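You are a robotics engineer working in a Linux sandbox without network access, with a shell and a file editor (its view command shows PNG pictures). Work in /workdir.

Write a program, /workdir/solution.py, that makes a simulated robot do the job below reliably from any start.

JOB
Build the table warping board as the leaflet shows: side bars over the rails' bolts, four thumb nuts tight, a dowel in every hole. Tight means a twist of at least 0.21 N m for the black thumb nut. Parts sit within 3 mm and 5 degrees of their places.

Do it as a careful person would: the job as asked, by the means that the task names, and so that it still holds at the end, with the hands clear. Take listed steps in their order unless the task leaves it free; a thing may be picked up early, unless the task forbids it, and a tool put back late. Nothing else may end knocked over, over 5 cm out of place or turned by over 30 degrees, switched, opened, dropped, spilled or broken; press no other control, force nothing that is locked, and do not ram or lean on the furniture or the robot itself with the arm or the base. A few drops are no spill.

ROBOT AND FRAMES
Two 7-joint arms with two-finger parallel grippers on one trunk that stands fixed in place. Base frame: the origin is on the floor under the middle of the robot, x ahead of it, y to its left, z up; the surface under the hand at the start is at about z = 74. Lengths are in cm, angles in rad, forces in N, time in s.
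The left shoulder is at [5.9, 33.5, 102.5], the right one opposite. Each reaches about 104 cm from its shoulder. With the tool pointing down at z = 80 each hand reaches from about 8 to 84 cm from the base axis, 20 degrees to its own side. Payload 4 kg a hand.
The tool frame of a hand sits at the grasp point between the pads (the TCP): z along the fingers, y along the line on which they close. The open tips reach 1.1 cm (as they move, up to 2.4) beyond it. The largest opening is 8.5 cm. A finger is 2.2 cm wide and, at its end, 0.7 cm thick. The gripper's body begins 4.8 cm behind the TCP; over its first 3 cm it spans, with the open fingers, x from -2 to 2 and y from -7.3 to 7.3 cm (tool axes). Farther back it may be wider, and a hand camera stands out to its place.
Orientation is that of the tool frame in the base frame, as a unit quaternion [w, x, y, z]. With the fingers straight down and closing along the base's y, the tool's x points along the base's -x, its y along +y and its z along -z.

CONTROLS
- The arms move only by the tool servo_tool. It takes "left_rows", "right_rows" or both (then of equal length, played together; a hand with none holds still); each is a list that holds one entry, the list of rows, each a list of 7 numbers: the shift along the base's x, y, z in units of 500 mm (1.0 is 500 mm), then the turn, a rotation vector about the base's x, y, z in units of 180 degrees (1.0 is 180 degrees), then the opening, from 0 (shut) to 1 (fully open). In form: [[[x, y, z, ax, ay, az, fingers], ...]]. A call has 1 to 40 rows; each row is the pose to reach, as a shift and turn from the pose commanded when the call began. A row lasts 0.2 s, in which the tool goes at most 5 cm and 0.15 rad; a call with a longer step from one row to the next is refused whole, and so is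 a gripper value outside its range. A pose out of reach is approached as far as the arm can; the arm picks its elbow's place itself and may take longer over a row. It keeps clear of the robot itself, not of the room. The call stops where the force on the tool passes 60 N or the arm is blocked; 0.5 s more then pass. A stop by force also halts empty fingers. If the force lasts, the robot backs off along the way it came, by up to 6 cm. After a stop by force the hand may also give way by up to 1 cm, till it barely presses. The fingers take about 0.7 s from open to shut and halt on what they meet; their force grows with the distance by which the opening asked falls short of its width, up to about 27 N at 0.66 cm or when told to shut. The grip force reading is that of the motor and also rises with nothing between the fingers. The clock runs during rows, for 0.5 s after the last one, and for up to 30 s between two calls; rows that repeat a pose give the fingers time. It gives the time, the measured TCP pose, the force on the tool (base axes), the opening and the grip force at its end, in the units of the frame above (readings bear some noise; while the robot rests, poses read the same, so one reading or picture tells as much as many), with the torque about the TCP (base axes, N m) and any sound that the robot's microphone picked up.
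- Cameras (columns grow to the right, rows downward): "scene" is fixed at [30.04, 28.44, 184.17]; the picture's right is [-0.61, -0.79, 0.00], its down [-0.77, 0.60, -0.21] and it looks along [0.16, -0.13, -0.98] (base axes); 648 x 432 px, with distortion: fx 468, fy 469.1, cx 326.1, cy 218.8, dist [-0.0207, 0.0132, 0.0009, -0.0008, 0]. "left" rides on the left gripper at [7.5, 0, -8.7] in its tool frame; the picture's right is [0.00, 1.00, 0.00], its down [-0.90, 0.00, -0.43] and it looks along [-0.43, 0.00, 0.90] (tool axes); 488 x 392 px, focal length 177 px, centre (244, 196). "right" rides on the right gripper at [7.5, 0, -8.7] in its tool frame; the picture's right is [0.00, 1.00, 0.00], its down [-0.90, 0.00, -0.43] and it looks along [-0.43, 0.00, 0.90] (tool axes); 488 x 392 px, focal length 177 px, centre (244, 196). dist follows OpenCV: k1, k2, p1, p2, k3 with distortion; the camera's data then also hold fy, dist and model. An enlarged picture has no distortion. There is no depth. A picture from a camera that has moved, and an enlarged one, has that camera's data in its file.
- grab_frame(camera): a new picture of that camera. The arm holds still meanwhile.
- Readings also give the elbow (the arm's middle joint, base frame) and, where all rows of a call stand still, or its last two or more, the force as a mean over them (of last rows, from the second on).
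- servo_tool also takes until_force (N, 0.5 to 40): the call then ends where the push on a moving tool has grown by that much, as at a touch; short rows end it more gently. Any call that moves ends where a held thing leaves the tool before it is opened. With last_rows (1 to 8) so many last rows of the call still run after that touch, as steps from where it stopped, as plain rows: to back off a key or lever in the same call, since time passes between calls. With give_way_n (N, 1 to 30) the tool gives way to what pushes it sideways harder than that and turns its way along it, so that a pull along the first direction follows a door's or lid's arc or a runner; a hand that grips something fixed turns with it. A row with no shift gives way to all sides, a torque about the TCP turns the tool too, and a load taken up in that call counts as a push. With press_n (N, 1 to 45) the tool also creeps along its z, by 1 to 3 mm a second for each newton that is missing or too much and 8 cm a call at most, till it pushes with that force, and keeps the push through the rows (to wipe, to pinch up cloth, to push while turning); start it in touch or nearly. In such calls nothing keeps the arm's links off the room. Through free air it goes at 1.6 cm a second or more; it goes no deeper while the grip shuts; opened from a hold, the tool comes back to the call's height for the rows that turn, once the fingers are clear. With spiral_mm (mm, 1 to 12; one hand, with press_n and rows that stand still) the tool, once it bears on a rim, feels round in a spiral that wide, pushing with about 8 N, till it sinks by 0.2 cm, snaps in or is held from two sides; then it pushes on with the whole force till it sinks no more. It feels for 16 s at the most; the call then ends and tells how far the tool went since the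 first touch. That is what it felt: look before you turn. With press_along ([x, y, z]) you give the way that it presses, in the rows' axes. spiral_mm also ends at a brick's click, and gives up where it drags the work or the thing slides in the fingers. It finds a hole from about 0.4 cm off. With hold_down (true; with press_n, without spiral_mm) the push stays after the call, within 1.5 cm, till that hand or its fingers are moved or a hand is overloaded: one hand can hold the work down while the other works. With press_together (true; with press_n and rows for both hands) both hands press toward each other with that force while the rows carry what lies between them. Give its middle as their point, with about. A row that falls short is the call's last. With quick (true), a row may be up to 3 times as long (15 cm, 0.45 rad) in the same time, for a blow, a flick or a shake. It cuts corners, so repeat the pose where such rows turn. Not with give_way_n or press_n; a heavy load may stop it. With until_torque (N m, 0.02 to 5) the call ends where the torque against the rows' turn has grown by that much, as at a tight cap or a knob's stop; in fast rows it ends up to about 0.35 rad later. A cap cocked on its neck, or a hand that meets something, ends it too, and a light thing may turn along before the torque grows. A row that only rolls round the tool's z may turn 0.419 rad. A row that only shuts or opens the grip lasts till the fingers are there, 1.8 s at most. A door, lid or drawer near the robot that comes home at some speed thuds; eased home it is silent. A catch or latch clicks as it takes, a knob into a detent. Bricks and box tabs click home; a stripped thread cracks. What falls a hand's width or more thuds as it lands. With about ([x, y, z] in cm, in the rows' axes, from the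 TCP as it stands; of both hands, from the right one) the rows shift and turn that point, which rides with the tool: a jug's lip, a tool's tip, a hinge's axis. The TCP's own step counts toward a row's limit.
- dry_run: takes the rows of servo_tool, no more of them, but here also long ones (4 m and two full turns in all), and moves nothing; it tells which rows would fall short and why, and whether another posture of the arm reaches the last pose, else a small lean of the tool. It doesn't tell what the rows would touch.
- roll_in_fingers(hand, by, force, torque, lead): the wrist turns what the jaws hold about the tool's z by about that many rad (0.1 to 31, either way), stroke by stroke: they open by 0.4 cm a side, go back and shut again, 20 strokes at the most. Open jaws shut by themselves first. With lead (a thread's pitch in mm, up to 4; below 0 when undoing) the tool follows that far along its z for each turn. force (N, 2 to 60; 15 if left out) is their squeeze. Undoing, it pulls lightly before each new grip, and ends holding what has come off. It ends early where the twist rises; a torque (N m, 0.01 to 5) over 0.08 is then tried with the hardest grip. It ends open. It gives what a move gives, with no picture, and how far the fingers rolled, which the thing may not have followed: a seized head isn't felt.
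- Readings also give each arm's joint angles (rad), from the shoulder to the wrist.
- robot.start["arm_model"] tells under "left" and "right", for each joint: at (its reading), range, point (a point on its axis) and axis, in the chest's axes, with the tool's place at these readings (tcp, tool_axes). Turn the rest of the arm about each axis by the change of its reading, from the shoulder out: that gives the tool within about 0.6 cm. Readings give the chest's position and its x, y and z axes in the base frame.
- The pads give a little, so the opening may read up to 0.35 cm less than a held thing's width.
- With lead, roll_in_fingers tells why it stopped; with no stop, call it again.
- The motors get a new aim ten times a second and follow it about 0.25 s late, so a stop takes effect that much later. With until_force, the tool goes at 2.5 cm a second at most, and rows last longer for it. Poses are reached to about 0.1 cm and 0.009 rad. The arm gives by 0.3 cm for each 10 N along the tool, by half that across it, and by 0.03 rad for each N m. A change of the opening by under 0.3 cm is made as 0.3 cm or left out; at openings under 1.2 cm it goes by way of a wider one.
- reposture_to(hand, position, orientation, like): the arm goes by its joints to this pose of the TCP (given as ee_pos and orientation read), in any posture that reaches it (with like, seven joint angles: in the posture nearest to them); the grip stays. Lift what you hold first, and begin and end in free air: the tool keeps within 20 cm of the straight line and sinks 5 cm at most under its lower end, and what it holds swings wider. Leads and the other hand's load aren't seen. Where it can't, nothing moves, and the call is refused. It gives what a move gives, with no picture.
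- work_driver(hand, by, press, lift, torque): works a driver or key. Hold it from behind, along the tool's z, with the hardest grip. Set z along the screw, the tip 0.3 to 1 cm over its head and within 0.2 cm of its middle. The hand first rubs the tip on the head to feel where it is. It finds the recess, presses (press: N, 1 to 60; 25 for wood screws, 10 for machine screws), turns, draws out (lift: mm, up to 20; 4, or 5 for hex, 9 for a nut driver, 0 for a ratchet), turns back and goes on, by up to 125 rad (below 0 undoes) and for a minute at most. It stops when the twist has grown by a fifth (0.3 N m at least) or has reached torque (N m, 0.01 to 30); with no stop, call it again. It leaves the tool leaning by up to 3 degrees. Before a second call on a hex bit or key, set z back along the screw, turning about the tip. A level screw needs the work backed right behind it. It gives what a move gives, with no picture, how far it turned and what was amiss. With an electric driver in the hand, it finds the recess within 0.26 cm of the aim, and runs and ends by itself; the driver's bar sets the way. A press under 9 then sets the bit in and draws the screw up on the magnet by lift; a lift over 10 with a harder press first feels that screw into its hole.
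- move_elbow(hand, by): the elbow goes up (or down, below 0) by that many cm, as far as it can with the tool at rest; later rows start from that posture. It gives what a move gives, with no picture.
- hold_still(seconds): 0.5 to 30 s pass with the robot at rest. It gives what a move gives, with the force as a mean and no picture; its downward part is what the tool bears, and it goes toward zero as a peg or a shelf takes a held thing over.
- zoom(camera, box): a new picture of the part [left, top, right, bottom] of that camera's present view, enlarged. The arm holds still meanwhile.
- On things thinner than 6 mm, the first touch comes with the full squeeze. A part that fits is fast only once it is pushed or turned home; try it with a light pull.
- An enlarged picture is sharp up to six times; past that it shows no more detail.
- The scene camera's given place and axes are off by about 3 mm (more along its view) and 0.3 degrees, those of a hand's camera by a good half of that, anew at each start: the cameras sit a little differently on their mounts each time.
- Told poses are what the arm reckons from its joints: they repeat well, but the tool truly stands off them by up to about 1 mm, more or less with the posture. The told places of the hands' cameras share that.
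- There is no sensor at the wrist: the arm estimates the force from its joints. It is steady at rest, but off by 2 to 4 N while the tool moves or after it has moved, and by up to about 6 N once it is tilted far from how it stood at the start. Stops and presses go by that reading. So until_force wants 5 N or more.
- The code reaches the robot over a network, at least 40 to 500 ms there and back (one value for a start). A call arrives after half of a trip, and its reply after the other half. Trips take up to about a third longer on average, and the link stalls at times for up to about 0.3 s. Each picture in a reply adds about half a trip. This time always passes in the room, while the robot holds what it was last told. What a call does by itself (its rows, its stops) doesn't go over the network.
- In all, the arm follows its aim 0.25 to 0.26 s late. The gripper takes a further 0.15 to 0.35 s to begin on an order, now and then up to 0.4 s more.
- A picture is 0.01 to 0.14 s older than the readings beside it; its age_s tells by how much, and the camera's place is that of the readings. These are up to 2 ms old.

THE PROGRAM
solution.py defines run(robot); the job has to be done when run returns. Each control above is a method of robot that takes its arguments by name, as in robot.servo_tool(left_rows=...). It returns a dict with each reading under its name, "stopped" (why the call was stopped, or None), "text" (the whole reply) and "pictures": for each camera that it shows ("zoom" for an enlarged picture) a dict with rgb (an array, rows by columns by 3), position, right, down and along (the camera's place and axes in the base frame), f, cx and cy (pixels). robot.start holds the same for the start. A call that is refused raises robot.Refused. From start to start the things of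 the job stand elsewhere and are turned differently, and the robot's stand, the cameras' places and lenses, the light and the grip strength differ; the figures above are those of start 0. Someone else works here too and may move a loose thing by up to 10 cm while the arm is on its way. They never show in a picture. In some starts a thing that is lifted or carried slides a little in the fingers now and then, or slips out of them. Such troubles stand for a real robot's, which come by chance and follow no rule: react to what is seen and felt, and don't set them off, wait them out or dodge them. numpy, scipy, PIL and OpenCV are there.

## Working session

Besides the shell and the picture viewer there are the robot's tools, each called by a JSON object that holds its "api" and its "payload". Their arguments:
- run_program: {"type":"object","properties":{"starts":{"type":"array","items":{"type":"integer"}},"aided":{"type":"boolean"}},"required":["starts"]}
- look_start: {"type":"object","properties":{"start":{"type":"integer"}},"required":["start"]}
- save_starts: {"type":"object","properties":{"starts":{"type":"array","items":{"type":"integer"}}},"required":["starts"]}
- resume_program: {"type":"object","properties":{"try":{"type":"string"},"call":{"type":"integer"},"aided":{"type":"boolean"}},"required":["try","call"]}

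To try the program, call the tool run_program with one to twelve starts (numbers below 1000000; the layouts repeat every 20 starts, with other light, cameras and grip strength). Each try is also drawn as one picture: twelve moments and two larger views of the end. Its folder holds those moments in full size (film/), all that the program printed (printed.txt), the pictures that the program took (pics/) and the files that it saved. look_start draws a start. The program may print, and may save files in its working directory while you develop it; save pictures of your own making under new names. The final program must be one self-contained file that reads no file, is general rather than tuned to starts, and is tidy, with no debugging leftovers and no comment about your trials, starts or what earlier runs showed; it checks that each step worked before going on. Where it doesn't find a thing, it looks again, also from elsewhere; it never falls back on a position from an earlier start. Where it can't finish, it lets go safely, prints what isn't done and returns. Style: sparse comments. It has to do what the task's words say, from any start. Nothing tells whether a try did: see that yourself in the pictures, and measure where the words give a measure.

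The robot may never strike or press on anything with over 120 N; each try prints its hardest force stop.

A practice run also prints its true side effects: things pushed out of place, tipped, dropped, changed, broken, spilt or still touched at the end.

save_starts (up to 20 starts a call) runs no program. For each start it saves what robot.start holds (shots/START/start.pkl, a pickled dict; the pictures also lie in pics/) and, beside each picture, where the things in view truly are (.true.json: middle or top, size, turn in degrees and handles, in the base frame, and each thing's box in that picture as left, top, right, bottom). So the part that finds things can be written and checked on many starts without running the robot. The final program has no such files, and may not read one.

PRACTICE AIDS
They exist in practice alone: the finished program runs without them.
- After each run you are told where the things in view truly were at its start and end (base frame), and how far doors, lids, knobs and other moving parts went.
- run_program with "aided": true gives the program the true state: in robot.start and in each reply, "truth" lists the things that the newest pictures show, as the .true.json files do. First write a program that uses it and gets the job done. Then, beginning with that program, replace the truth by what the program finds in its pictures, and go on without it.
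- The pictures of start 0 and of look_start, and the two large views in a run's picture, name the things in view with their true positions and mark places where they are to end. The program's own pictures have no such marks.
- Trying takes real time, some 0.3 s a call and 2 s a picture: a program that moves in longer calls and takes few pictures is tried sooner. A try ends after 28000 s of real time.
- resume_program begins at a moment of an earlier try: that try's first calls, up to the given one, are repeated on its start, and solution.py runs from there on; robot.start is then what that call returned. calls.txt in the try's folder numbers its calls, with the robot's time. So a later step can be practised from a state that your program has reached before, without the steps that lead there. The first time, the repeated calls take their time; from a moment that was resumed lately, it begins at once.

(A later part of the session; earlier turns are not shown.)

```bash
cd /workdir && cat src/b_beams.py src/c_calib.py src/d_nuts.py src/h_frame.py
```

```text
THICK, LAP, BOLT_TOP, HOLE_RADIUS = 2.4, 1.2, 3.4, 0.62


class Shape:
    """Edges of a wooden part as points with outward normals; the origin is the middle of its underside."""

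    def __init__(self, name, length, holes):
        self.name, self.length = name, length
        self.holes = np.array([[x, y, THICK] for x, y in holes])
        self.points, self.normals, self.drops = np.zeros((0, 3)), np.zeros((0, 3)), np.zeros(0)
        self.groups = np.zeros(0, int)
        for k, hole in enumerate(self.holes):
            self.add_circle(hole, HOLE_RADIUS, k)

    @property
    def corners(self):
        return np.array([[x * self.length / 2, y, THICK] for x in (-1, 1) for y in (-2, 2)])

    @property
    def uppermost(self):
        """The edge points that stay in view once the frame is put together."""
        return (self.points[:, 2] == THICK) & (self.groups != -3)

    def spine(self, pitch=1.0):
        return np.array([[x, 0, THICK] for x in np.arange(2 - self.length / 2, self.length / 2 - 1.9, pitch)])

    def add(self, points, normals, drop, group):
        self.points = np.vstack([self.points, points])
        self.normals = np.vstack([self.normals, np.broadcast_to(normals, points.shape)])
        self.drops = np.r_[self.drops, np.full(len(points), drop)]
        self.groups = np.r_[self.groups, np.full(len(points), group)]

    def add_circle(self, centre, radius, group):
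        around = circle(int(40 * radius))
        self.add(centre + radius * around, -around, 0.0, group)

    def add_line(self, start, end, normal, pitch=0.6, group=-1):
        count = int(np.linalg.norm(np.subtract(end, start)) / pitch) + 1
        self.add(np.linspace(start, end, count), normal, start[2], group)


def rail_shape(name, holes):
    shape = Shape(name, 36.0, [(x, 0) for x in holes])
    for side in (-1, 1):
        shape.add_line([-13.5, 2 * side, THICK], [13.5, 2 * side, THICK], [0, side, 0])
        shape.add_line([18 * side, -1.6, LAP], [18 * side, 1.6, LAP], [side, 0, 0], 0.25, -2)
        for end in (-1, 1):
            shape.add_line([15 * end, 2 * side, LAP], [17.7 * end, 2 * side, LAP], [0, side, 0], 0.4)
    return shape


def bar_shape():
    shape = Shape("side bar", 28.0, [(x, 0) for x in (-6.6, -2.2, 2.2, 6.6)])
    for side in (-1, 1):
        shape.add_line([-13.6, 2 * side, THICK], [13.6, 2 * side, THICK], [0, side, 0])
        shape.add_line([14 * side, -1.6, THICK], [14 * side, 1.6, THICK], [side, 0, 0], 0.25, -2)
        shape.add_circle(np.array([12 * side, 0, THICK]), 0.37, -3)
    return shape


HEAD, FOOT, BAR = rail_shape("head rail", (-10, -5, 0)), rail_shape("foot rail", (8,)), bar_shape()


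def find_holes(view, z):
    """Dark round spots in wood."""
    step = 0.15
    grid = view.patch(z, step)
    rgb = np.nan_to_num(view.sample(grid))
    light = wood_light(rgb)
    around = ring_mean(light, 0.9 / step, 1.4 / step)
    response = 1 - (ring_mean(light, 0, 0.45 / step) + 2) / (around + 2)
    wood = ring_mean(redness(blurred(rgb, 1.0)) > 0.22, 0.9 / step, 1.4 / step)
    return grid[peaks(response * (wood > 0.9), 0.2, 13)][:40]


def edge_contrast(view, shape, poses, gap):
    """For each pose and edge point, how clearly wood ends there (up to 1); NaN out of view."""
    light = wood_light(view.rgb)
    light = np.dstack([light, redness(blurred(view.rgb, 1.0))])
    sides = [view.sample(np.stack([pose(shape.points + s * gap * shape.normals) for pose in poses]), light)
             for s in (-1, 1)]
    step = (sides[0][..., 0] - sides[1][..., 0]) / (np.abs(sides[0][..., 0]) + 5)
    return np.clip(step / 0.3, -0.3, 1) * (sides[0][..., 1] > 0.2)


def match(view, shape, poses, gap):
    """Agreement of the outline, the ends and the holes with the picture, for each pose."""
    contrast = np.nan_to_num(edge_contrast(view, shape, poses, gap), nan=0.3)
    parts = [shape.groups == -1, shape.groups == -2, shape.groups >= 0]
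    return sum(weight * contrast[:, part].mean(1) for weight, part in zip((0.45, 0.15, 0.4), parts))


def shows(view, shape, pose):
    """Whether the part of a beam that should be in the picture is there."""
    contrast = edge_contrast(view, shape, [pose], 0.25)[0][view.in_front(pose(shape.points))]
    log("shows", np.nanmean(contrast).round(2))
    return np.nanmean(contrast) > 0.5


def best_of(view, shape, poses, gap):
    scores = np.concatenate([match(view, shape, poses[k:k + 4000], gap) for k in range(0, len(poses), 4000)])
    return poses[int(np.argmax(scores))]


def best_near(view, shape, pose, reach=0.6, step=0.15):
    """The best match on a grid of small shifts and turns."""
    shifts = np.arange(-reach, reach + 1e-6, step)
    poses = [pose * Pose.flat([x, y, 0], a / 14) for x, y, a in itertools.product(shifts, repeat=3)]
    return best_of(view, shape, poses, 1.2 * step)


def edge_pixels(view, shape, pose, reach, use=None):
    """Finds the edges within reach of where the pose puts them: indices and pixels."""
    eye = pose.inverse()(view.origin) - shape.points
    face = shape.drops * np.sum(eye * shape.normals, 1) / eye[:, 2]
    offsets = np.linspace(-1, 1, 41) * (reach + 0.06)
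    lines = pose(shape.points[:, None] + offsets[:, None] * shape.normals[:, None])
    rgb = view.sample(lines)
    light = wood_light(rgb)
    pixel = np.linalg.norm(eye, axis=1).mean() / view.f
    found, good = steepest(-light, offsets, pixel)
    good &= redness(rgb[:, :5].mean(1)) > 0.2
    good &= (light[:, :8].mean(1) - light[:, -8:].mean(1) > 0.1 * light[:, :8].mean(1))
    good &= (face < -0.02) | (face > reach + 0.1) | (shape.drops == 0)
    if use is not None:
        good &= use
    index = np.flatnonzero(good)
    return index, view.project(pose(shape.points[index] + found[index, None] * shape.normals[index]))


def edge_errors(view, shape, pose, index, pixels):
    eye, rays = pose.inverse()(view.origin), view.rays(pixels) @ pose.axes
    points = shape.points[index]
    hits = eye + rays * ((points[:, 2] - eye[2]) / rays[:, 2])[:, None]
    return np.sum((hits - points) * shape.normals[index], 1)


LEVEL = np.array([1.0, 1.0, 0.1, 0.0003, 0.0003, 0.1])


def fit_edges(views, shape, pose, freedom=LEVEL, use=None, reaches=(0.25, 0.12, 0.08)):
    """Refines a pose; freedom gives the expected size of each of its errors. Also returns the edge points that fit."""
    start, change = pose, np.zeros(6)
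    inliers = np.zeros(len(shape.points), bool)
    for reach in reaches:
        seen = []
        for view in views:
            pixel = np.linalg.norm(view.origin - pose.pos) / view.f
            seen.append((view, max(0.4 * pixel, 0.015), *edge_pixels(view, shape, pose, max(reach, 1.5 * pixel), use)))

        def errors(values):
            trial = start.nudged(values)
            return [edge_errors(v, shape, trial, index, pixels) / noise for v, noise, index, pixels in seen]

        def costs(values):
            return np.r_[soften(np.concatenate(errors(values)) / max(reach / 0.1, 1)), values / freedom]

        change = least_squares(costs, change, x_scale=[1, 1, 1, 0.1, 0.1, 0.1], max_nfev=25).x
        pose = start.nudged(change)
        inliers[:] = False
        for (_, _, index, _), error in zip(seen, errors(change)):
            inliers[index[np.abs(error) < 2.5]] = True
    return pose, inliers


def find_beams(view, shape, base_z):
    """Poses of the parts of this shape in a picture with their scores, best first."""
    anchors = shape.holes[:max(1, len(shape.holes) // 2 + 1)] * [1, 1, 0]
    guesses = [Pose.flat(at_height(hole, base_z), yaw) * Pose.flat(-anchor, 0)
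               for hole in find_holes(view, base_z + THICK) for anchor in anchors
               for yaw in np.arange(0, 2 * PI, 0.035)]
    if not guesses:
        return []
    scores = np.concatenate([match(view, shape, guesses[k:k + 4000], 0.35) for k in range(0, len(guesses), 4000)])
    found = []
    for k in np.argsort(-scores)[:300]:
        if scores[k] > 0.4 and len(found) < 5 and all(np.linalg.norm(guesses[k].pos - p.pos) > 2 for p in found):
            found.append(guesses[k])
    results = []
    for pose in found:
        pose = best_near(view, shape, pose, 0.3)
        pose, _ = fit_edges([view], shape, pose, LEVEL * [1, 1, 5, 1, 1, 1], reaches=(0.3, 0.2))
        results.append((match(view, shape, [pose], 0.25)[0], pose))
    return sorted(results, key=lambda result: -result[0])


def borne_out(shape, inliers, filled=False):
    holes = np.mean([inliers[shape.groups == k].mean() > 0.5 for k in range(len(shape.holes))])
    return inliers[(shape.groups == -1) & shape.uppermost].mean() > 0.55 and (filled or holes > 0.6)


def fit_beam(view, shape, guess):
    """The exact pose of a beam near a guess, or None if the picture doesn't bear it out."""
    guess = best_near(view, shape, Pose.flat(guess.pos, guess.yaw))
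    pose, inliers = fit_edges([view], shape, guess, np.array([1, 1, 0.5, 0.001, 0.05, 0.1]))
    return pose if borne_out(shape, inliers) else None


def fit_held_beam(view, shape, pose):
    """The pose of a beam in the fingers, where it may have slid or swung."""
    pivot = Pose.flat([0, 0, THICK - 0.8], 0)
    for steps in ([0], np.arange(-5, 6)):
        trials = [(pose * pivot).nudged([0.2 * x, 0, -0.15 * z, 0, 0.025 * swing, 0]) * pivot.inverse()
                  for x, z, swing in itertools.product(steps, repeat=3)]
        found, inliers = fit_edges([view], shape, best_of(view, shape, trials, 0.15),
                                   np.array([0.3, 0.1, 0.3, 0.004, 0.04, 0.01]), reaches=(0.2, 0.1, 0.06))
        local = (found(shape.points) - view.tcp) @ view.tool
        shown = (local[:, 0] > 1.3) & (local[:, 0] < 9.8)
        log("held", inliers[shown].mean(), (pose.inverse() * found).pos, found.tilt)
        if inliers[shown].mean() > 0.8:
            return found
    if inliers[shown].mean() < 0.5:
        raise Trouble(f"the {shape.name} cannot be made out in the fingers")
    return found


def calibrate(arm, bar, height):
    """Finds how the camera sits on the hand by looking at a side bar from several sides."""
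    middle = bar([0, 0, THICK])
    easy = arm.easy_yaw(middle)
    views, marks = [], []
    for distance, turn, pitch, roll in ((24, 0, 0, 0), (16, 0, -0.35, 0), (16, 0, 0.35, 0), (14, 1.5, 0, 0),
                                        (17, 0.7, 0, 0.3), (17, -0.7, 0, -0.3), (14, -1.5, 0, 0)):
        target = facing(middle, distance, (easy + turn, pitch, roll))
        if arm.reach_margin(target[:3], target[3:]) < 0 or not arm.travel(target, height):
            continue
        view = arm.look(bar(BAR.holes), 4.0)
        pose, inliers = fit_edges([view], BAR, best_near(view, BAR, bar), np.array([1, 1, 0.5, 0.02, 0.02, 0.1]))
        marks += [(view, hole, view.project(pose(hole)))
                  for k, hole in enumerate(BAR.holes) if inliers[BAR.groups == k].mean() > 0.6]
        views.append(view)
    if len({id(view) for view, _, _ in marks}) < max(4, len(views) - 1):
        raise Trouble("the camera could not be checked against a side bar")

    def errors(values):
        pose = bar.nudged(np.r_[values[6:9], 0, 0, values[9]])
        for view in views:
            view.set_mount(values[:6])
        misses = [view.on_plane(pixel, pose(hole)[2]) - pose(hole) for view, hole, pixel in marks]
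        return np.r_[np.array(misses)[:, :2].ravel() / 0.05, values[:3] / 0.18, values[3:6] / 0.004]

    fit = least_squares(errors, np.zeros(10), loss="soft_l1")
    log("calib", len(marks), fit.x, fit.fun[:-6].std() * 0.05)
    if np.percentile(np.abs(fit.fun), 90) > 3:
        raise Trouble("the side bar moved while the camera was checked")
    arm.mount, arm.calibrated = fit.x[:6], True


NUT_RADIUS, NUT_HEIGHT, NUT_SIDE, NUT_BORE = 1.365, 1.4, 1.1, 0.34
NUT_SKIN = np.vstack([NUT_RADIUS * circle(48) - depth * UP for depth in (0, NUT_SIDE)])


def bare_table(view, points, blur):
    """Whether the picture has the table's colour at the points."""
    green, red = (feature(blurred(view.rgb, 1.5)[::3, ::3]) for feature in (greenness, redness))
    table = (green > 0.22) & (red < 0.03)
    green, red = (np.median(green[table]), np.median(red[table])) if table.mean() > 0.02 else (0.4, -0.18)
    rgb = view.sample(points, blurred(view.rgb, blur))
    return (greenness(rgb) > 0.55 * green) & (redness(rgb) < min(red + 0.17, 0.06))


def spot_nuts(view, z):
    """Grey discs that differ from their ground on all sides, likeliest first."""
    step = 0.2
    grid = view.patch(z, step)
    rgb = view.sample(grid, blurred(view.rgb, max(view.f / 400, 0.5)))
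    seen = np.isfinite(rgb[..., 0]) & view.in_front(grid)
    colours = tint(np.nan_to_num(rgb)).astype(np.float32)
    disc = ring_mean(colours, 0.5 / step, 1.1 / step)
    uneven = np.sqrt(np.maximum(ring_mean(colours ** 2, 0.5 / step, 1.1 / step) - disc ** 2, 0).sum(-1))
    outside = shifted_round(blurred(colours, 0.8), 2.0 / step, 16) - disc
    change = np.hypot(outside[..., 1], outside[..., 2]) + np.clip(outside[..., 0], -1, 1) / 2
    change = np.minimum(change, 2.5) * shifted_round(seen, 2.0 / step, 16)
    grey = (np.abs(disc[..., 2]) < 0.9) & (np.abs(disc[..., 1] - 0.2) < 1.6) & (disc[..., 0] < np.log(170) / 0.25)
    score = (np.sort(change, 0)[2:9].mean(0) - 0.7 * uneven) * grey * (ring_mean(seen, 0, 1.3 / step) > 0.99)
    cells = peaks(blurred(score, 1.0), 0.5, 13)
    return grid[cells], score[cells]


def nut_edges(view, pose):
    """The outline of a nut and the rim and bore of its visible face, but for what the fingers hide."""
    face = 0.0 if pose.inverse()(view.origin)[2] > -NUT_SIDE / 2 else NUT_SIDE
    rim, normals = outline(view, pose(NUT_RADIUS * circle(48) - face * UP), 0.2)
    whole, bore = outline(view, pose(NUT_SKIN), 0.2), outline(view, pose(NUT_BORE * circle(20) - face * UP), 0.2)
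    inner = np.linalg.norm(rim[:, None] - whole[0], axis=-1).min(1) > 0.2
    points, normals = np.vstack([whole[0], rim[inner], bore[0]]), np.vstack([whole[1], normals[inner], bore[1]])
    local = (points - view.tcp) @ view.tool
    shown = (np.abs(local[:, 1]) < 1.1) | (local[:, 2] > 3.2)
    return points[shown], normals[shown]


def fit_nut(views, pose, shift, tilt):
    """Refines the pose of a nut's top face, given how far off it may be; also gives the share of it that shows."""
    freedom = np.r_[np.broadcast_to(shift, 3), np.broadcast_to(tilt, 2), 0.001]
    return fit_body(views, nut_edges, pose, freedom, (0.4, 0.2, 0.1))


def fit_loose_nut(views, middle):
    """The best fit for a nut that may lean or stand on its edge."""
    def fit(tilt, way):
        pose = Pose(middle, Rotation.from_rotvec(tilt * way).as_matrix()) * Pose.flat(NUT_SIDE / 2 * UP, 0)
        return fit_nut(views, pose, 0.5, 0.2)

    best = fit(0, UP)
    for tilt in (0.4, 0.8, 1.2, PI / 2):
        if best[1] < 0.85:
            best = max([best] + [fit(tilt, way) for way in circle(6)], key=lambda result: result[1])
    return best


def fit_bolt(view, point):
    """Where a bolt near this point comes out of its bar, and how clearly it shows (up to 1)."""
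    skin = np.vstack([radius * circle(24) + height * UP for radius, height in ((0.3, 0), (0.3, 0.7), (0.215, 1.0))])
    points, normals = outline(view, point + skin, 0.08)
    red = redness(blurred(view.rgb, view.f / 600))
    gap = 0.05 * view.f / np.linalg.norm(view.origin - point) * normals
    for half, step in ((0.7, 0.07), (0.09, 0.015)):
        shifts = plane_grid(np.zeros(3), half, step).reshape(-1, 1, 3)
        pixels = view.project(points + shifts)
        rise = np.tanh((pick_pixels(red, pixels + gap) - pick_pixels(red, pixels - gap)) / 0.2).mean(1)
        point, points = (at + shifts[rise.argmax(), 0] for at in (point, points))
    return point, rise.max()


class FrameWork:
    """Lays out the rails and sets the side bars over their bolts."""

    def __init__(self, bench):
        self.bench, self.arm, self.beams = bench, bench.left, bench.beams
        self.site, self.laid, self.homes, self.trim = None, [], {}, np.zeros(3)

    def build(self):
        bench = self.bench
        ground = Ground(TABLE)
        for view in bench.survey():
            ground.add(view)
        bench.find_rack()
        bench.spot_nuts(bench.lookout(bench.rack.mean(0) - [8, 0, 0]))
        attempt(lambda: calibrate(self.arm, bench.locate("right"), CLEAR_HEIGHT), bench.let_go, 3)
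        head = bench.locate("head")
        self.site = choose_site(ground, head, bench.rack, bench.arms)
        log("site", self.site.pos, np.degrees(self.site.yaw))
        if "left" in self.beams and self.beams["left"].pos[1] < self.beams["right"].pos[1]:
            self.beams.update(left=self.beams["right"], right=self.beams["left"])
        for _ in range(16):
            if attempt(self.advance, bench.let_go, 6):
                bench.backdrop = ground.backdrop(head, self.site.pos[0] + 4)
                return
        raise Trouble("the frame does not come together")

    def advance(self):
        """Does the next thing that the frame lacks; tells whether it is complete."""
        bench = self.bench
        in_place = "foot" in self.beams and bench.foot_errors().max() < 1
        if not (in_place and bench.measure_frame(self.arm, self.laid)):
            for name in ("head", "foot", *self.laid):
                bench.locate(name)
        self.laid = [name for name in self.laid if self.seated(name)]
        loose = [name for name in BAR_PLACES if name not in self.laid]
        amiss = self.rail_amiss()
        if amiss:
            rails = np.vstack([self.beams[rail](HEAD.spine()) for rail in ("head", "foot")] + [amiss[1](HEAD.spine())])
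            for name in loose:
                if name in self.homes and apart(bench.locate(name)(BAR.spine())[:, None], rails).min() < 4.5:
                    return self.shift(name, self.homes[name])
            return self.shift(*amiss)
        if loose:
            name = loose[0]
            self.homes.setdefault(name, bench.locate(name))
            first, second = self.bolts(name)
            self.shift(name, Pose.flat((first + second) / 2, np.arctan2(*(first - second)[1::-1])), True)
            self.laid.append(name)
        return not loose

    def bolts(self, bar):
        return np.array([self.beams[rail](BAR_PLACES[bar].pos * [1, 0, 0]) for rail in ("head", "foot")])

    def seated(self, bar):
        ends = self.beams[bar]([[-12, 0, 0], [12, 0, 0]])
        return apart(ends[:, None], self.bolts(bar)).min(0).max() < 0.3 and ends[:, 2].max() < TABLE + 0.6

    def rail_amiss(self):
        """A rail that is not in its place, with that place; None if both are."""
        head = self.beams["head"]
        if not self.laid and (apart(head(HEAD.corners), self.site(HEAD.corners)).max() > 0.7 or head.tilt > 0.012):
            return "head", self.site
        along, across = self.bench.foot_errors()
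        if along < 0.15 and across < (0.08, 0.14, 0.25)[len(self.laid)]:
            return None
        if max(along, across) < 0.4 and not self.homes:
            self.trim -= 0.6 * ((head.inverse() * self.beams["foot"]).pos - FOOT_PLACE.pos) * [1, 1, 0]
        return "foot", head * FOOT_PLACE * Pose.flat(self.trim, 0)

    def shift(self, name, goal, over_bolts=False):
        """Takes a beam to its goal."""
        arm, shape, pose = self.arm, SHAPES[name], self.beams[name]
        goals = [goal, goal * Pose.flat([0, 0, 0], PI)] if shape is BAR else [goal]
        yaws = arm.yaw_near(pose.pos, pose.yaw, PI) + np.array([-PI, 0, PI])

        def strain(option):
            turn = wrap(option[1].yaw - pose.yaw) + option[2]
            ends = option[0] - arm.easy_yaw(pose.pos), option[0] + turn - arm.easy_yaw(goal.pos)
            return np.abs(ends).max() + 0.2 * abs(turn)

        yaw, goal, extra = min(itertools.product(yaws, goals, (0, -2 * PI, 2 * PI)), key=strain)
        held = self.pick(name, yaw)
        end = arm.pose_for(goal, held, yaw + wrap(goal.yaw - pose.yaw) + extra)
        if name == "foot" and self.laid:
            arm.go(end, speed=2)
        else:
            self.carry(name, held, end)
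            held = arm.hand.inverse() * fit_held_beam(arm.look(arm.pos - UP, 9), shape, arm.hand * held)
            self.set_down(shape, goal, held, over_bolts)
        self.beams[name] = goal
        arm.grip(5.0)
        arm.rise(5)

    def pick(self, name, yaw):
        """Grips a beam by its middle, or near that where there is more room; gives its pose in the hand."""
        arm, shape, pose = self.arm, SHAPES[name], self.beams[name]
        pose = pose if pose.tilt > 0.02 else Pose.flat(pose.pos, pose.yaw)
        axes = pose.axes @ tool_axes((PI * round(wrap(yaw - pose.yaw) / PI), 0, 0))
        angles, obstacles = tool_angles(axes, yaw), self.bench.obstacles(skip=name)

        def worth(option):
            tips = pose([option[0], 0, 0.85])
            reach = arm.reach_margin(tips + tip_depth(4) * UP, angles)
            return min(clearance(hand_skin(option[1]), tips, angles, obstacles), reach, 0.3) - 0.02 * abs(option[0])

        offset, opening = max(itertools.product((0, 2, -2, 4, -4, 6, -6), (5.6, 4.7)), key=worth)
        tips = pose([offset, 0, 0.85])
        grasp = tips - tip_depth(4) * axes[:, 2]
        arm.go(np.r_[grasp - 3 * axes[:, 2], angles], CLEAR_HEIGHT, opening=opening)
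        if not shows(arm.look(tips, 9), shape, pose):
            raise Trouble(f"the {shape.name} has moved")
        if arm.lower(grasp, speed=2.5, force=8) > 0.4:
            raise Trouble(f"something is in the way at the {shape.name}")
        arm.grip(0)
        arm.check_hold(4.0, shape.name)
        held = arm.hand.inverse() * pose
        return Pose(held.pos * [1, 0, 1], np.round(held.axes))

    def carry(self, name, held, end):
        """Carries a beam to above its goal, and turns it where the frame leaves room."""
        arm, shape = self.arm, SHAPES[name]
        start, legs = np.r_[arm.aim[:4], 0, 0], []
        turning = abs(end[3] - start[3]) > 0.7
        if turning or abs(end[1] - start[1]) > 15:
            x, y, _ = self.site([0, -16, 0])
            y = y if turning else end[1]
            legs = [np.r_[x, start[1:]], np.r_[x, y, start[2:]], np.r_[x, y, end[2:]]]
        along = np.arange(-shape.length / 2, shape.length / 2 + 0.1)
        try:
            self.bench.carry(arm, held([(x, y, 0) for x in along for y in (-2, 2)]), [[start, *legs, end]], name)
        finally:
            self.beams[name] = Pose.flat(at_height(arm.hand(held.pos), TABLE), (arm.hand * held).yaw)

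    def set_down(self, shape, goal, held, over_bolts):
        arm = self.arm
        target = arm.pose_for(goal, held)
        hover = 0.4 + (BOLT_TOP - LAP) * over_bolts
        arm.settle(target + [0, 0, hover, 0, 0, 0], held(shape.spine()[[0, -1]]), 0.05, speed=6)
        gap = arm.lower(target[2] - 0.3, speed=1.2) - 0.3
        log("down", gap)
        for _ in range(2):
            if over_bolts and arm.pos[2] > target[2] + 0.4:
                arm.move(press_n=10, spiral_mm=3, rest=2)
                log("spiral", arm.pos[2] - target[2])
```

```bash
cd /workdir && grep -n -E "rolled|TROUBLE|on bolt" runs/028_start16/log.txt | cut -c1-330 | head -60; cat lg; cat tmp/t10.py; cat tmp/t9.py | cut -c1-200
```

```text
225:on bolt [-0.12 -0.02  2.17]
229:  [333] l [49.71  0.86 80.08] [100.   0.   0.] F [0.6 1.2 0.4] M [-0.44, 0.0, -0.05] w 3.92 j [ 0.4  0.9 -0.4  1.5  0.4  0.9  0.5]  fingers rolled: 5.096 strokes: 3
230:rolled 5.1 5.1 0 [-0.02  0.04 -0.02]
232:  [358] l [49.7   0.78 79.95] [99.7  0.   0.4] F [-0.2  0.6  0.2] M [-0.37, -0.15, -0.12] w 4.2 j [ 0.4  0.8 -0.4  1.5  0.3  0.9  0.5]  fingers rolled: 5.096 strokes: 3
233:rolled 5.1 10.2 0 [-0.03 -0.04 -0.15]
235:  [383] l [49.63  0.8  79.96] [100.4  -0.3  -0. ] F [0.5 1.1 0.2] M [-0.39, 0.26, -0.25] w 3.92 j [ 0.5  0.8 -0.3  1.5  0.3  0.9  0.5]  fingers rolled: 5.096 strokes: 3
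236:rolled 5.1 15.3 0 [-0.1  -0.02 -0.14]
238:  [409] l [49.77  0.92 79.75] [100.    0.2   0. ] F [ 0.1  0.2 -0.8] M [-0.36, -0.13, -0.22] w 4.2 j [ 0.5  0.8 -0.3  1.5  0.3  0.9  0.5]  fingers rolled: 5.096 strokes: 3
239:rolled 5.1 20.4 0 [ 0.04  0.1  -0.35]
241:  [434] l [49.76  0.88 79.69] [100.3  -0.2   0.1] F [-0.3 -0.7  1.2] M [-0.14, -0.08, -0.14] w 3.92 j [ 0.5  0.8 -0.3  1.5  0.3  0.9  0.5]  fingers rolled: 5.096 strokes: 3
242:rolled 5.1 25.5 0 [ 0.03  0.06 -0.41]
244:  [460] l [49.71  0.76 79.61] [99.7 -0.   0.2] F [-0.5  0.3  0.6] M [-0.16, -0.07, -0.15] w 4.2 j [ 0.5  0.8 -0.3  1.5  0.3  0.9  0.6]  fingers rolled: 5.096 strokes: 3
245:rolled 5.1 30.6 0 [-0.02 -0.06 -0.49]
247:  [485] l [49.7   0.8  79.56] [100.1  -0.1  -0.1] F [-1.1  0.   0.7] M [-0.13, -0.13, -0.05] w 3.92 j [ 0.5  0.8 -0.3  1.5  0.3  0.9  0.5]  fingers rolled: 5.096 strokes: 3
248:rolled 5.1 35.7 0 [-0.03 -0.02 -0.54]
250:  [507] l [49.7   0.93 79.58] [90.  -0.2  0. ] F [ 0.2 -0.2  0.7] M [-0.19, 0.01, -0.1] w 4.25 j [ 0.4  0.8 -0.3  1.5  0.3  0.9  0.7] the twist at the wrist rose to the torque asked for fingers rolled: 3.107 strokes: 3 stopped: the twist at the wrist rose to the torque asked for
251:rolled 3.11 38.8 1 [-0.03  0.11 -0.52]
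253:  [537] l [49.71  0.82 79.55] [100.6   0.   -0.2] F [-0.3 -0.1  1.5] M [-0.31, 0.01, -0.12] w 4.2 j [ 0.5  0.8 -0.3  1.5  0.3  0.9  0.5]  fingers rolled: 5.096 strokes: 3
254:rolled 5.1 43.9 0 [-0.02 -0.   -0.55]
256:  [556] l [49.7   0.98 79.35] [219.8  -0.2   0.3] F [-0.8  0.5  1.1] M [-0.13, -0.26, 0.02] w 4.12 j [ 0.8  0.8  0.2  1.5 -0.2  0.9 -1.1] the twist at the wrist rose to the torque asked for fingers rolled: 0.559 strokes: 2 stopped: the twist at the wrist rose to the torque asked for
257:rolled 0.56 44.9 1 [-0.03  0.16 -0.75]
259:  [584] l [49.62  0.79 79.46] [100.8  -0.   -0.4] F [0.  0.2 0.5] M [-0.25, 0.02, -0.07] w 4.08 j [ 0.5  0.8 -0.3  1.5  0.3  0.9  0.5]  fingers rolled: 5.096 strokes: 3
260:rolled 5.1 50.0 0 [-0.11 -0.03 -0.64]
262:  [602] l [49.77  0.89 79.33] [217.9  -0.2   0.3] F [-1.   0.5  0.2] M [-0.38, -0.24, -0.16] w 4.12 j [ 0.8  0.8  0.2  1.5 -0.2  0.9 -1.1] the twist at the wrist rose to the torque asked for fingers rolled: 0.855 strokes: 2 stopped: the twist at the wrist rose to the torque asked for
263:rolled 0.85 51.0 1 [ 0.04  0.07 -0.77]
265:  [628] l [49.72  0.83 79.45] [100.6   0.   -0.3] F [-0.9 -0.8  0.9] M [-0.12, -0.15, 0.1] w 4.12 j [ 0.5  0.8 -0.3  1.5  0.3  0.9  0.5]  fingers rolled: 5.096 strokes: 3
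266:rolled 5.1 56.1 0 [-0.01  0.01 -0.65]
268:  [657] l [49.6   0.92 79.45] [100.7  -0.2  -0.1] F [ 0.  -0.2  1. ] M [-0.07, 0.07, -0.17] w 4.0 j [ 0.5  0.8 -0.3  1.5  0.3  0.9  0.5]  fingers rolled: 5.096 strokes: 3
269:rolled 5.1 61.2 0 [-0.13  0.1  -0.65]
271:  [687] l [49.62  0.78 79.39] [100.6  -0.2  -0.3] F [-0.1  0.6  0.6] M [-0.18, -0.08, -0.07] w 4.0 j [ 0.5  0.8 -0.3  1.5  0.3  0.9  0.5]  fingers rolled: 5.096 strokes: 3
272:rolled 5.1 66.3 0 [-0.11 -0.04 -0.71]
274:TROUBLE a thumb nut does not come tight
307:TROUBLE the bolt is not where it was
343:TROUBLE the load is not in the fingers
376:TROUBLE the bolt is not where it was
416:TROUBLE the bolt is not where it was
456:TROUBLE the bolt is not where it was
496:TROUBLE the bolt is not where it was
536:TROUBLE the bolt is not where it was
#!/bin/bash
# ./lg RUN [pattern]  : log without arm readings
f=$(ls -d /workdir/runs/$1*| head -1)/log.txt
grep -v '^  ' $f | cut -c1-${W:-200}

# data: forced dowel drops
_rng = np.random.default_rng()
class Dropped(Exception): pass
_carry = Bench.carry
_phase = [False]
def _drop_carry(self, arm, load, routes, skip=None):
    if not _phase[0] or _rng.random() > 0.5:
        return _carry(self, arm, load, routes, skip)
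    f = arm.follow
    def g(poses, **k):
        if len(poses) < 3: return f(poses, **k)
        n = _rng.integers(1, len(poses) - 1)
        f(poses[:n], **k); f(poses[n:n + 5], opening=DOWEL_GAP, **k)
        raise Dropped
    arm.follow = g
    try: _carry(self, arm, load, routes, skip)
    finally: del arm.follow
Bench.carry = _drop_carry
def _fill_all(self):
    bench = self.bench
    _phase[0] = True
    bench.follow_frame()
    holes = list(HOLES); drops = 0
    for count in range(12):
        try:
            self.fill(holes[0]); holes.pop(0)
        except (Dropped, Trouble) as e:
            log('DROP', repr(e))
            arm = min(bench.arms, key=lambda a: a.pos[2]); place = arm.pos.copy()
            bench.let_go()
            first = _n[0]
            for dx, dy in ((-8, -4), (-8, 5), (0, 0)):
                arm.travel(arm.pose([max(place[0], 38) + dx, place[1] + dy, 102], PI), 100, opening=8.5)
                arm.look(at_height(place, 75), 19)
            r = bench.robot.grab_frame(camera='scene')
            _pk.dump(dict(first=first, truth=r.get('truth'), place=place, rack=bench.rack, standing=bench.standing, rack_body=bench.rack_body, nuts=bench.nuts, beams={k: (p.pos, p.axes) for k, p in bench.beams.items()}), open(f'drop{drops:02d}.pkl', 'wb')); drops += 1
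            if not len(bench.rack): break
DowelWork.fill_all = _fill_all
STATE = {'beams': {'head': ([54.618615372909936, 20.935641464164426, 74.06500138808288], [[-0.006721987396984663, 0.9999774068048972, -2.7662028396953863e-05], [-0.9999774070728605, -0.006721986974770
def edges9(view,pose):
    rim=NUT_RADIUS*circle(48)
    parts=[outline(view,pose(np.vstack([rim,rim-1.1*UP])),0.2),outline(view,pose(rim),0.2),outline(view,pose(NUT_BORE*circle(24)),0.2)]
    p,n=(np.vstack(x) for x in zip(*parts))
    keep=np.unique(p.round(3),axis=0,return_index=True)[1]
    p,n=p[keep],n[keep]
    k=np.abs(((p-pose.pos)@view.tool)[:,1])<1.1
    return p[k],n[k]
def put_on(self, arm, bolt, held, angles):
    b=self.bench; o=arm.partner
    arm.go(arm.pose([42,12,96],PI/2+0.5),96)
    p=arm.hand(held.pos)
    for pitch,dz in ((1.2,0),(1.5,0)):
        t=facing(p,12,(o.easy_yaw(p),pitch,0),3)
        if o.reach_margin(t[:3],t[3:])>0 and o.follow(o.route(t,100)): o.look(p,2.5)
    def above(point,gap,held): 
        return arm.pose_for(Pose.flat(point+(1.0+gap+1.4)*UP,(arm.hand*held).yaw),held)
    point=self.bolt_point(bolt)
    arm.go(np.r_[point+[0,0,6.7],angles],CLEAR_HEIGHT)
    held=arm.hand.inverse()*Pose.flat(arm.hand(held.pos),angles[0])
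    R=about_z(angles[0])
    tests=[(x,0,0) for x in (0.06,0,-0.06,-0.12,0.12,0.18,0.24)]+[(0.06,y,0) for y in (0.06,0.12,-0.06,-0.12)]+[(0.2,0.1,1),(-0.2,0,1),(0.06,-0.3,1),(0.06,0,1),(0.4,0.1,1)]
    for dx,dy,sp in tests:
        arm.go(above(point,3,held),speed=6)
        v=arm.look([point,arm.hand(held.pos)],2.5)
        nut,sh=fit_body([v],edges9,arm.hand*held,np.array([0.3,0.1,0.2,0.01,0.1,0.001]),(0.3,0.15,0.08))
        held=arm.hand.inverse()*nut
        point,c=fit_bolt(v,point)
        arm.settle(above(point+R@[dx,dy,0],0.3,held),[held(-1.4*UP)],0.03,speed=6)
        off=((arm.hand*held)(-1.4*UP)-point)@R
        arm.move(above(point+R@[dx,dy,0],-0.9,held)[:3],speed=1.0,until_force=6)
        d1=(arm.hand*held)(-1.4*UP)[2]-point[2]-1
        d2=None
        if sp:
            arm.move(press_n=8,spiral_mm=4,press_along=[0,0,-1],rest=2)
            d2=((arm.hand*held)(-1.4*UP)-point-UP)@R
        v=arm.look(arm.hand(held.pos),2.5)
        n2,sh2=fit_body([v],edges9,arm.hand*held,np.array([0.3,0.1,0.2,0.01,0.1,0.001]),(0.3,0.15,0.08))
        log('TRY',dx,dy,'off',off[:2].round(3),'loc',held.pos,'tilt %.3f'%nut.tilt,'sh %.2f c %.2f'%(sh,c),'bolt',point,'down %.2f'%d1,d2,'seen',(n2.pos-point)@R,'%.3f %.2f'%(n2.tilt,sh2))
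        arm.move(arm.aim[:3]+UP,speed=3)
    raise SystemError
NutWork.put_on=put_on
def run(robot):
    bench=Bench(robot); load_state(bench,STATE)
    w=NutWork(bench); bench.follow_frame()
    try: w.bring(('head','left'))
    except SystemError: pass
```

```bash
cd /workdir && for r in runs/02[4-8]_start*; do echo "$r: $(grep -E '^rolled' $r/log.txt | awk '$4>0 || $3>36 {printf "(%s %s %s)", $2,$3,$4}' | cut -c1-330)"; done
```

```text
runs/024_start0: (2.72 38.4 1)(0.04 38.4 2)(2.22 37.9 1)(0.02 37.9 2)
runs/024_start19: (2.37 38.0 1)(0.04 38.1 2)(2.69 38.4 1)(0.02 38.4 2)(2.81 38.5 1)(0.66 39.1 2)
runs/024_start5: (2.13 37.8 1)(0.02 37.8 2)(0.19 0.2 1)(0.02 0.2 2)(2.16 37.8 1)(0.02 37.9 2)(2.63 38.3 1)(0.02 38.3 2)(2.16 37.8 1)(0.02 37.9 2)
runs/024_start7: 
runs/025_start19: 
runs/026_start0: (2.72 38.4 1)(0.31 39.4 2)(2.76 38.4 1)(0.02 39.4 2)(2.85 38.5 1)(0.38 39.5 2)
runs/026_start13: (2.32 38.0 1)(0.04 39.0 2)(2.3 38.0 1)(0.04 39.0 2)(2.92 38.6 1)(0.38 39.6 2)(3.0 38.7 1)(0.38 39.7 2)
runs/026_start19: (2.37 38.0 1)(0.04 39.0 2)(2.69 38.4 1)(0.19 39.4 2)(2.44 38.1 1)(0.04 39.1 2)(2.18 37.9 1)(0.19 38.9 2)
runs/026_start7: (2.69 38.4 1)(0.3 39.4 2)(0.96 1.0 1)(0.04 2.0 2)(2.36 38.0 1)(0.19 39.0 2)(2.88 38.6 1)(0.02 39.6 2)
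runs/027_start1: (2.97 38.6 1)(0.38 39.6 2)(1.26 1.3 1)(0.04 2.3 2)(2.88 38.6 1)(0.3 39.6 2)(2.29 38.0 1)(0.02 39.0 2)(2.6 38.3 1)(0.02 39.3 2)
runs/027_start10: (2.81 38.5 1)(0.19 39.5 2)(0.19 1.0 1)(0.79 2.0 2)(1.26 1.3 1)(0.02 2.3 2)(2.39 38.1 1)(0.04 39.1 2)(2.58 38.3 1)(0.54 39.3 2)(2.41 38.1 1)(0.19 39.1 2)
runs/027_start2: (3.07 38.7 1)(0.79 39.7 2)(2.39 38.1 1)(0.19 39.1 2)(2.69 38.4 1)(0.21 39.4 2)(2.62 38.3 1)(0.02 39.3 2)
runs/027_start3: (2.63 38.3 1)(0.38 39.3 2)(2.34 38.0 1)(0.02 39.0 2)(2.51 38.2 1)(0.38 39.2 2)(2.41 38.1 1)(0.02 39.1 2)
runs/027_start4: (2.48 38.1 1)(0.02 39.1 2)(0.98 1.0 1)(0.21 2.0 2)(2.3 38.0 1)(0.04 39.0 2)(2.44 38.1 1)(0.04 39.1 2)(2.18 37.9 1)(0.02 38.9 2)
runs/027_start6: (2.81 38.5 1)(0.3 39.5 2)(0.96 1.0 1)(0.04 2.0 2)(0.93 1.0 1)(0.04 2.0 2)(2.77 38.4 1)(0.02 39.4 2)(2.71 38.4 1)(0.3 39.4 2)(2.36 38.0 1)(0.02 39.0 2)
runs/027_start8: (2.81 38.5 1)(0.04 39.5 2)(0.96 1.0 1)(0.19 2.0 2)
runs/027_start9: (1.78 37.5 1)(0.79 38.5 2)(2.77 38.4 1)(0.77 39.4 2)(2.37 38.0 1)(0.04 39.0 2)(2.3 38.0 1)(0.0 39.0 2)
runs/028_start11: (2.81 38.5 1)(0.79 39.5 2)(0.72 1.0 1)(0.8 2.0 2)(0.72 1.0 1)(0.8 2.0 2)(0.72 1.0 1)(0.8 2.0 2)(2.85 38.5 1)(0.38 39.5 2)(2.85 38.5 1)(0.37 39.5 2)(2.43 38.1 1)(5.1 43.2 0)(5.1 48.3 0)(1.05 49.3 1)(0.38 50.3 2)
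runs/028_start12: (2.81 38.5 1)(0.96 39.5 2)(0.96 1.0 1)(0.19 2.0 2)(2.39 38.1 1)(0.04 39.1 2)(2.69 38.4 1)(0.96 39.4 2)(3.0 38.7 1)(0.02 39.7 2)
runs/028_start15: (2.3 38.0 1)(0.04 39.0 2)(2.72 38.4 1)(0.79 39.4 2)(2.79 38.5 1)(0.37 39.5 2)(2.86 38.5 1)(0.02 39.5 2)
runs/028_start16: (3.11 38.8 1)(5.1 43.9 0)(0.56 44.9 1)(5.1 50.0 0)(0.85 51.0 1)(5.1 56.1 0)(5.1 61.2 0)(5.1 66.3 0)
```

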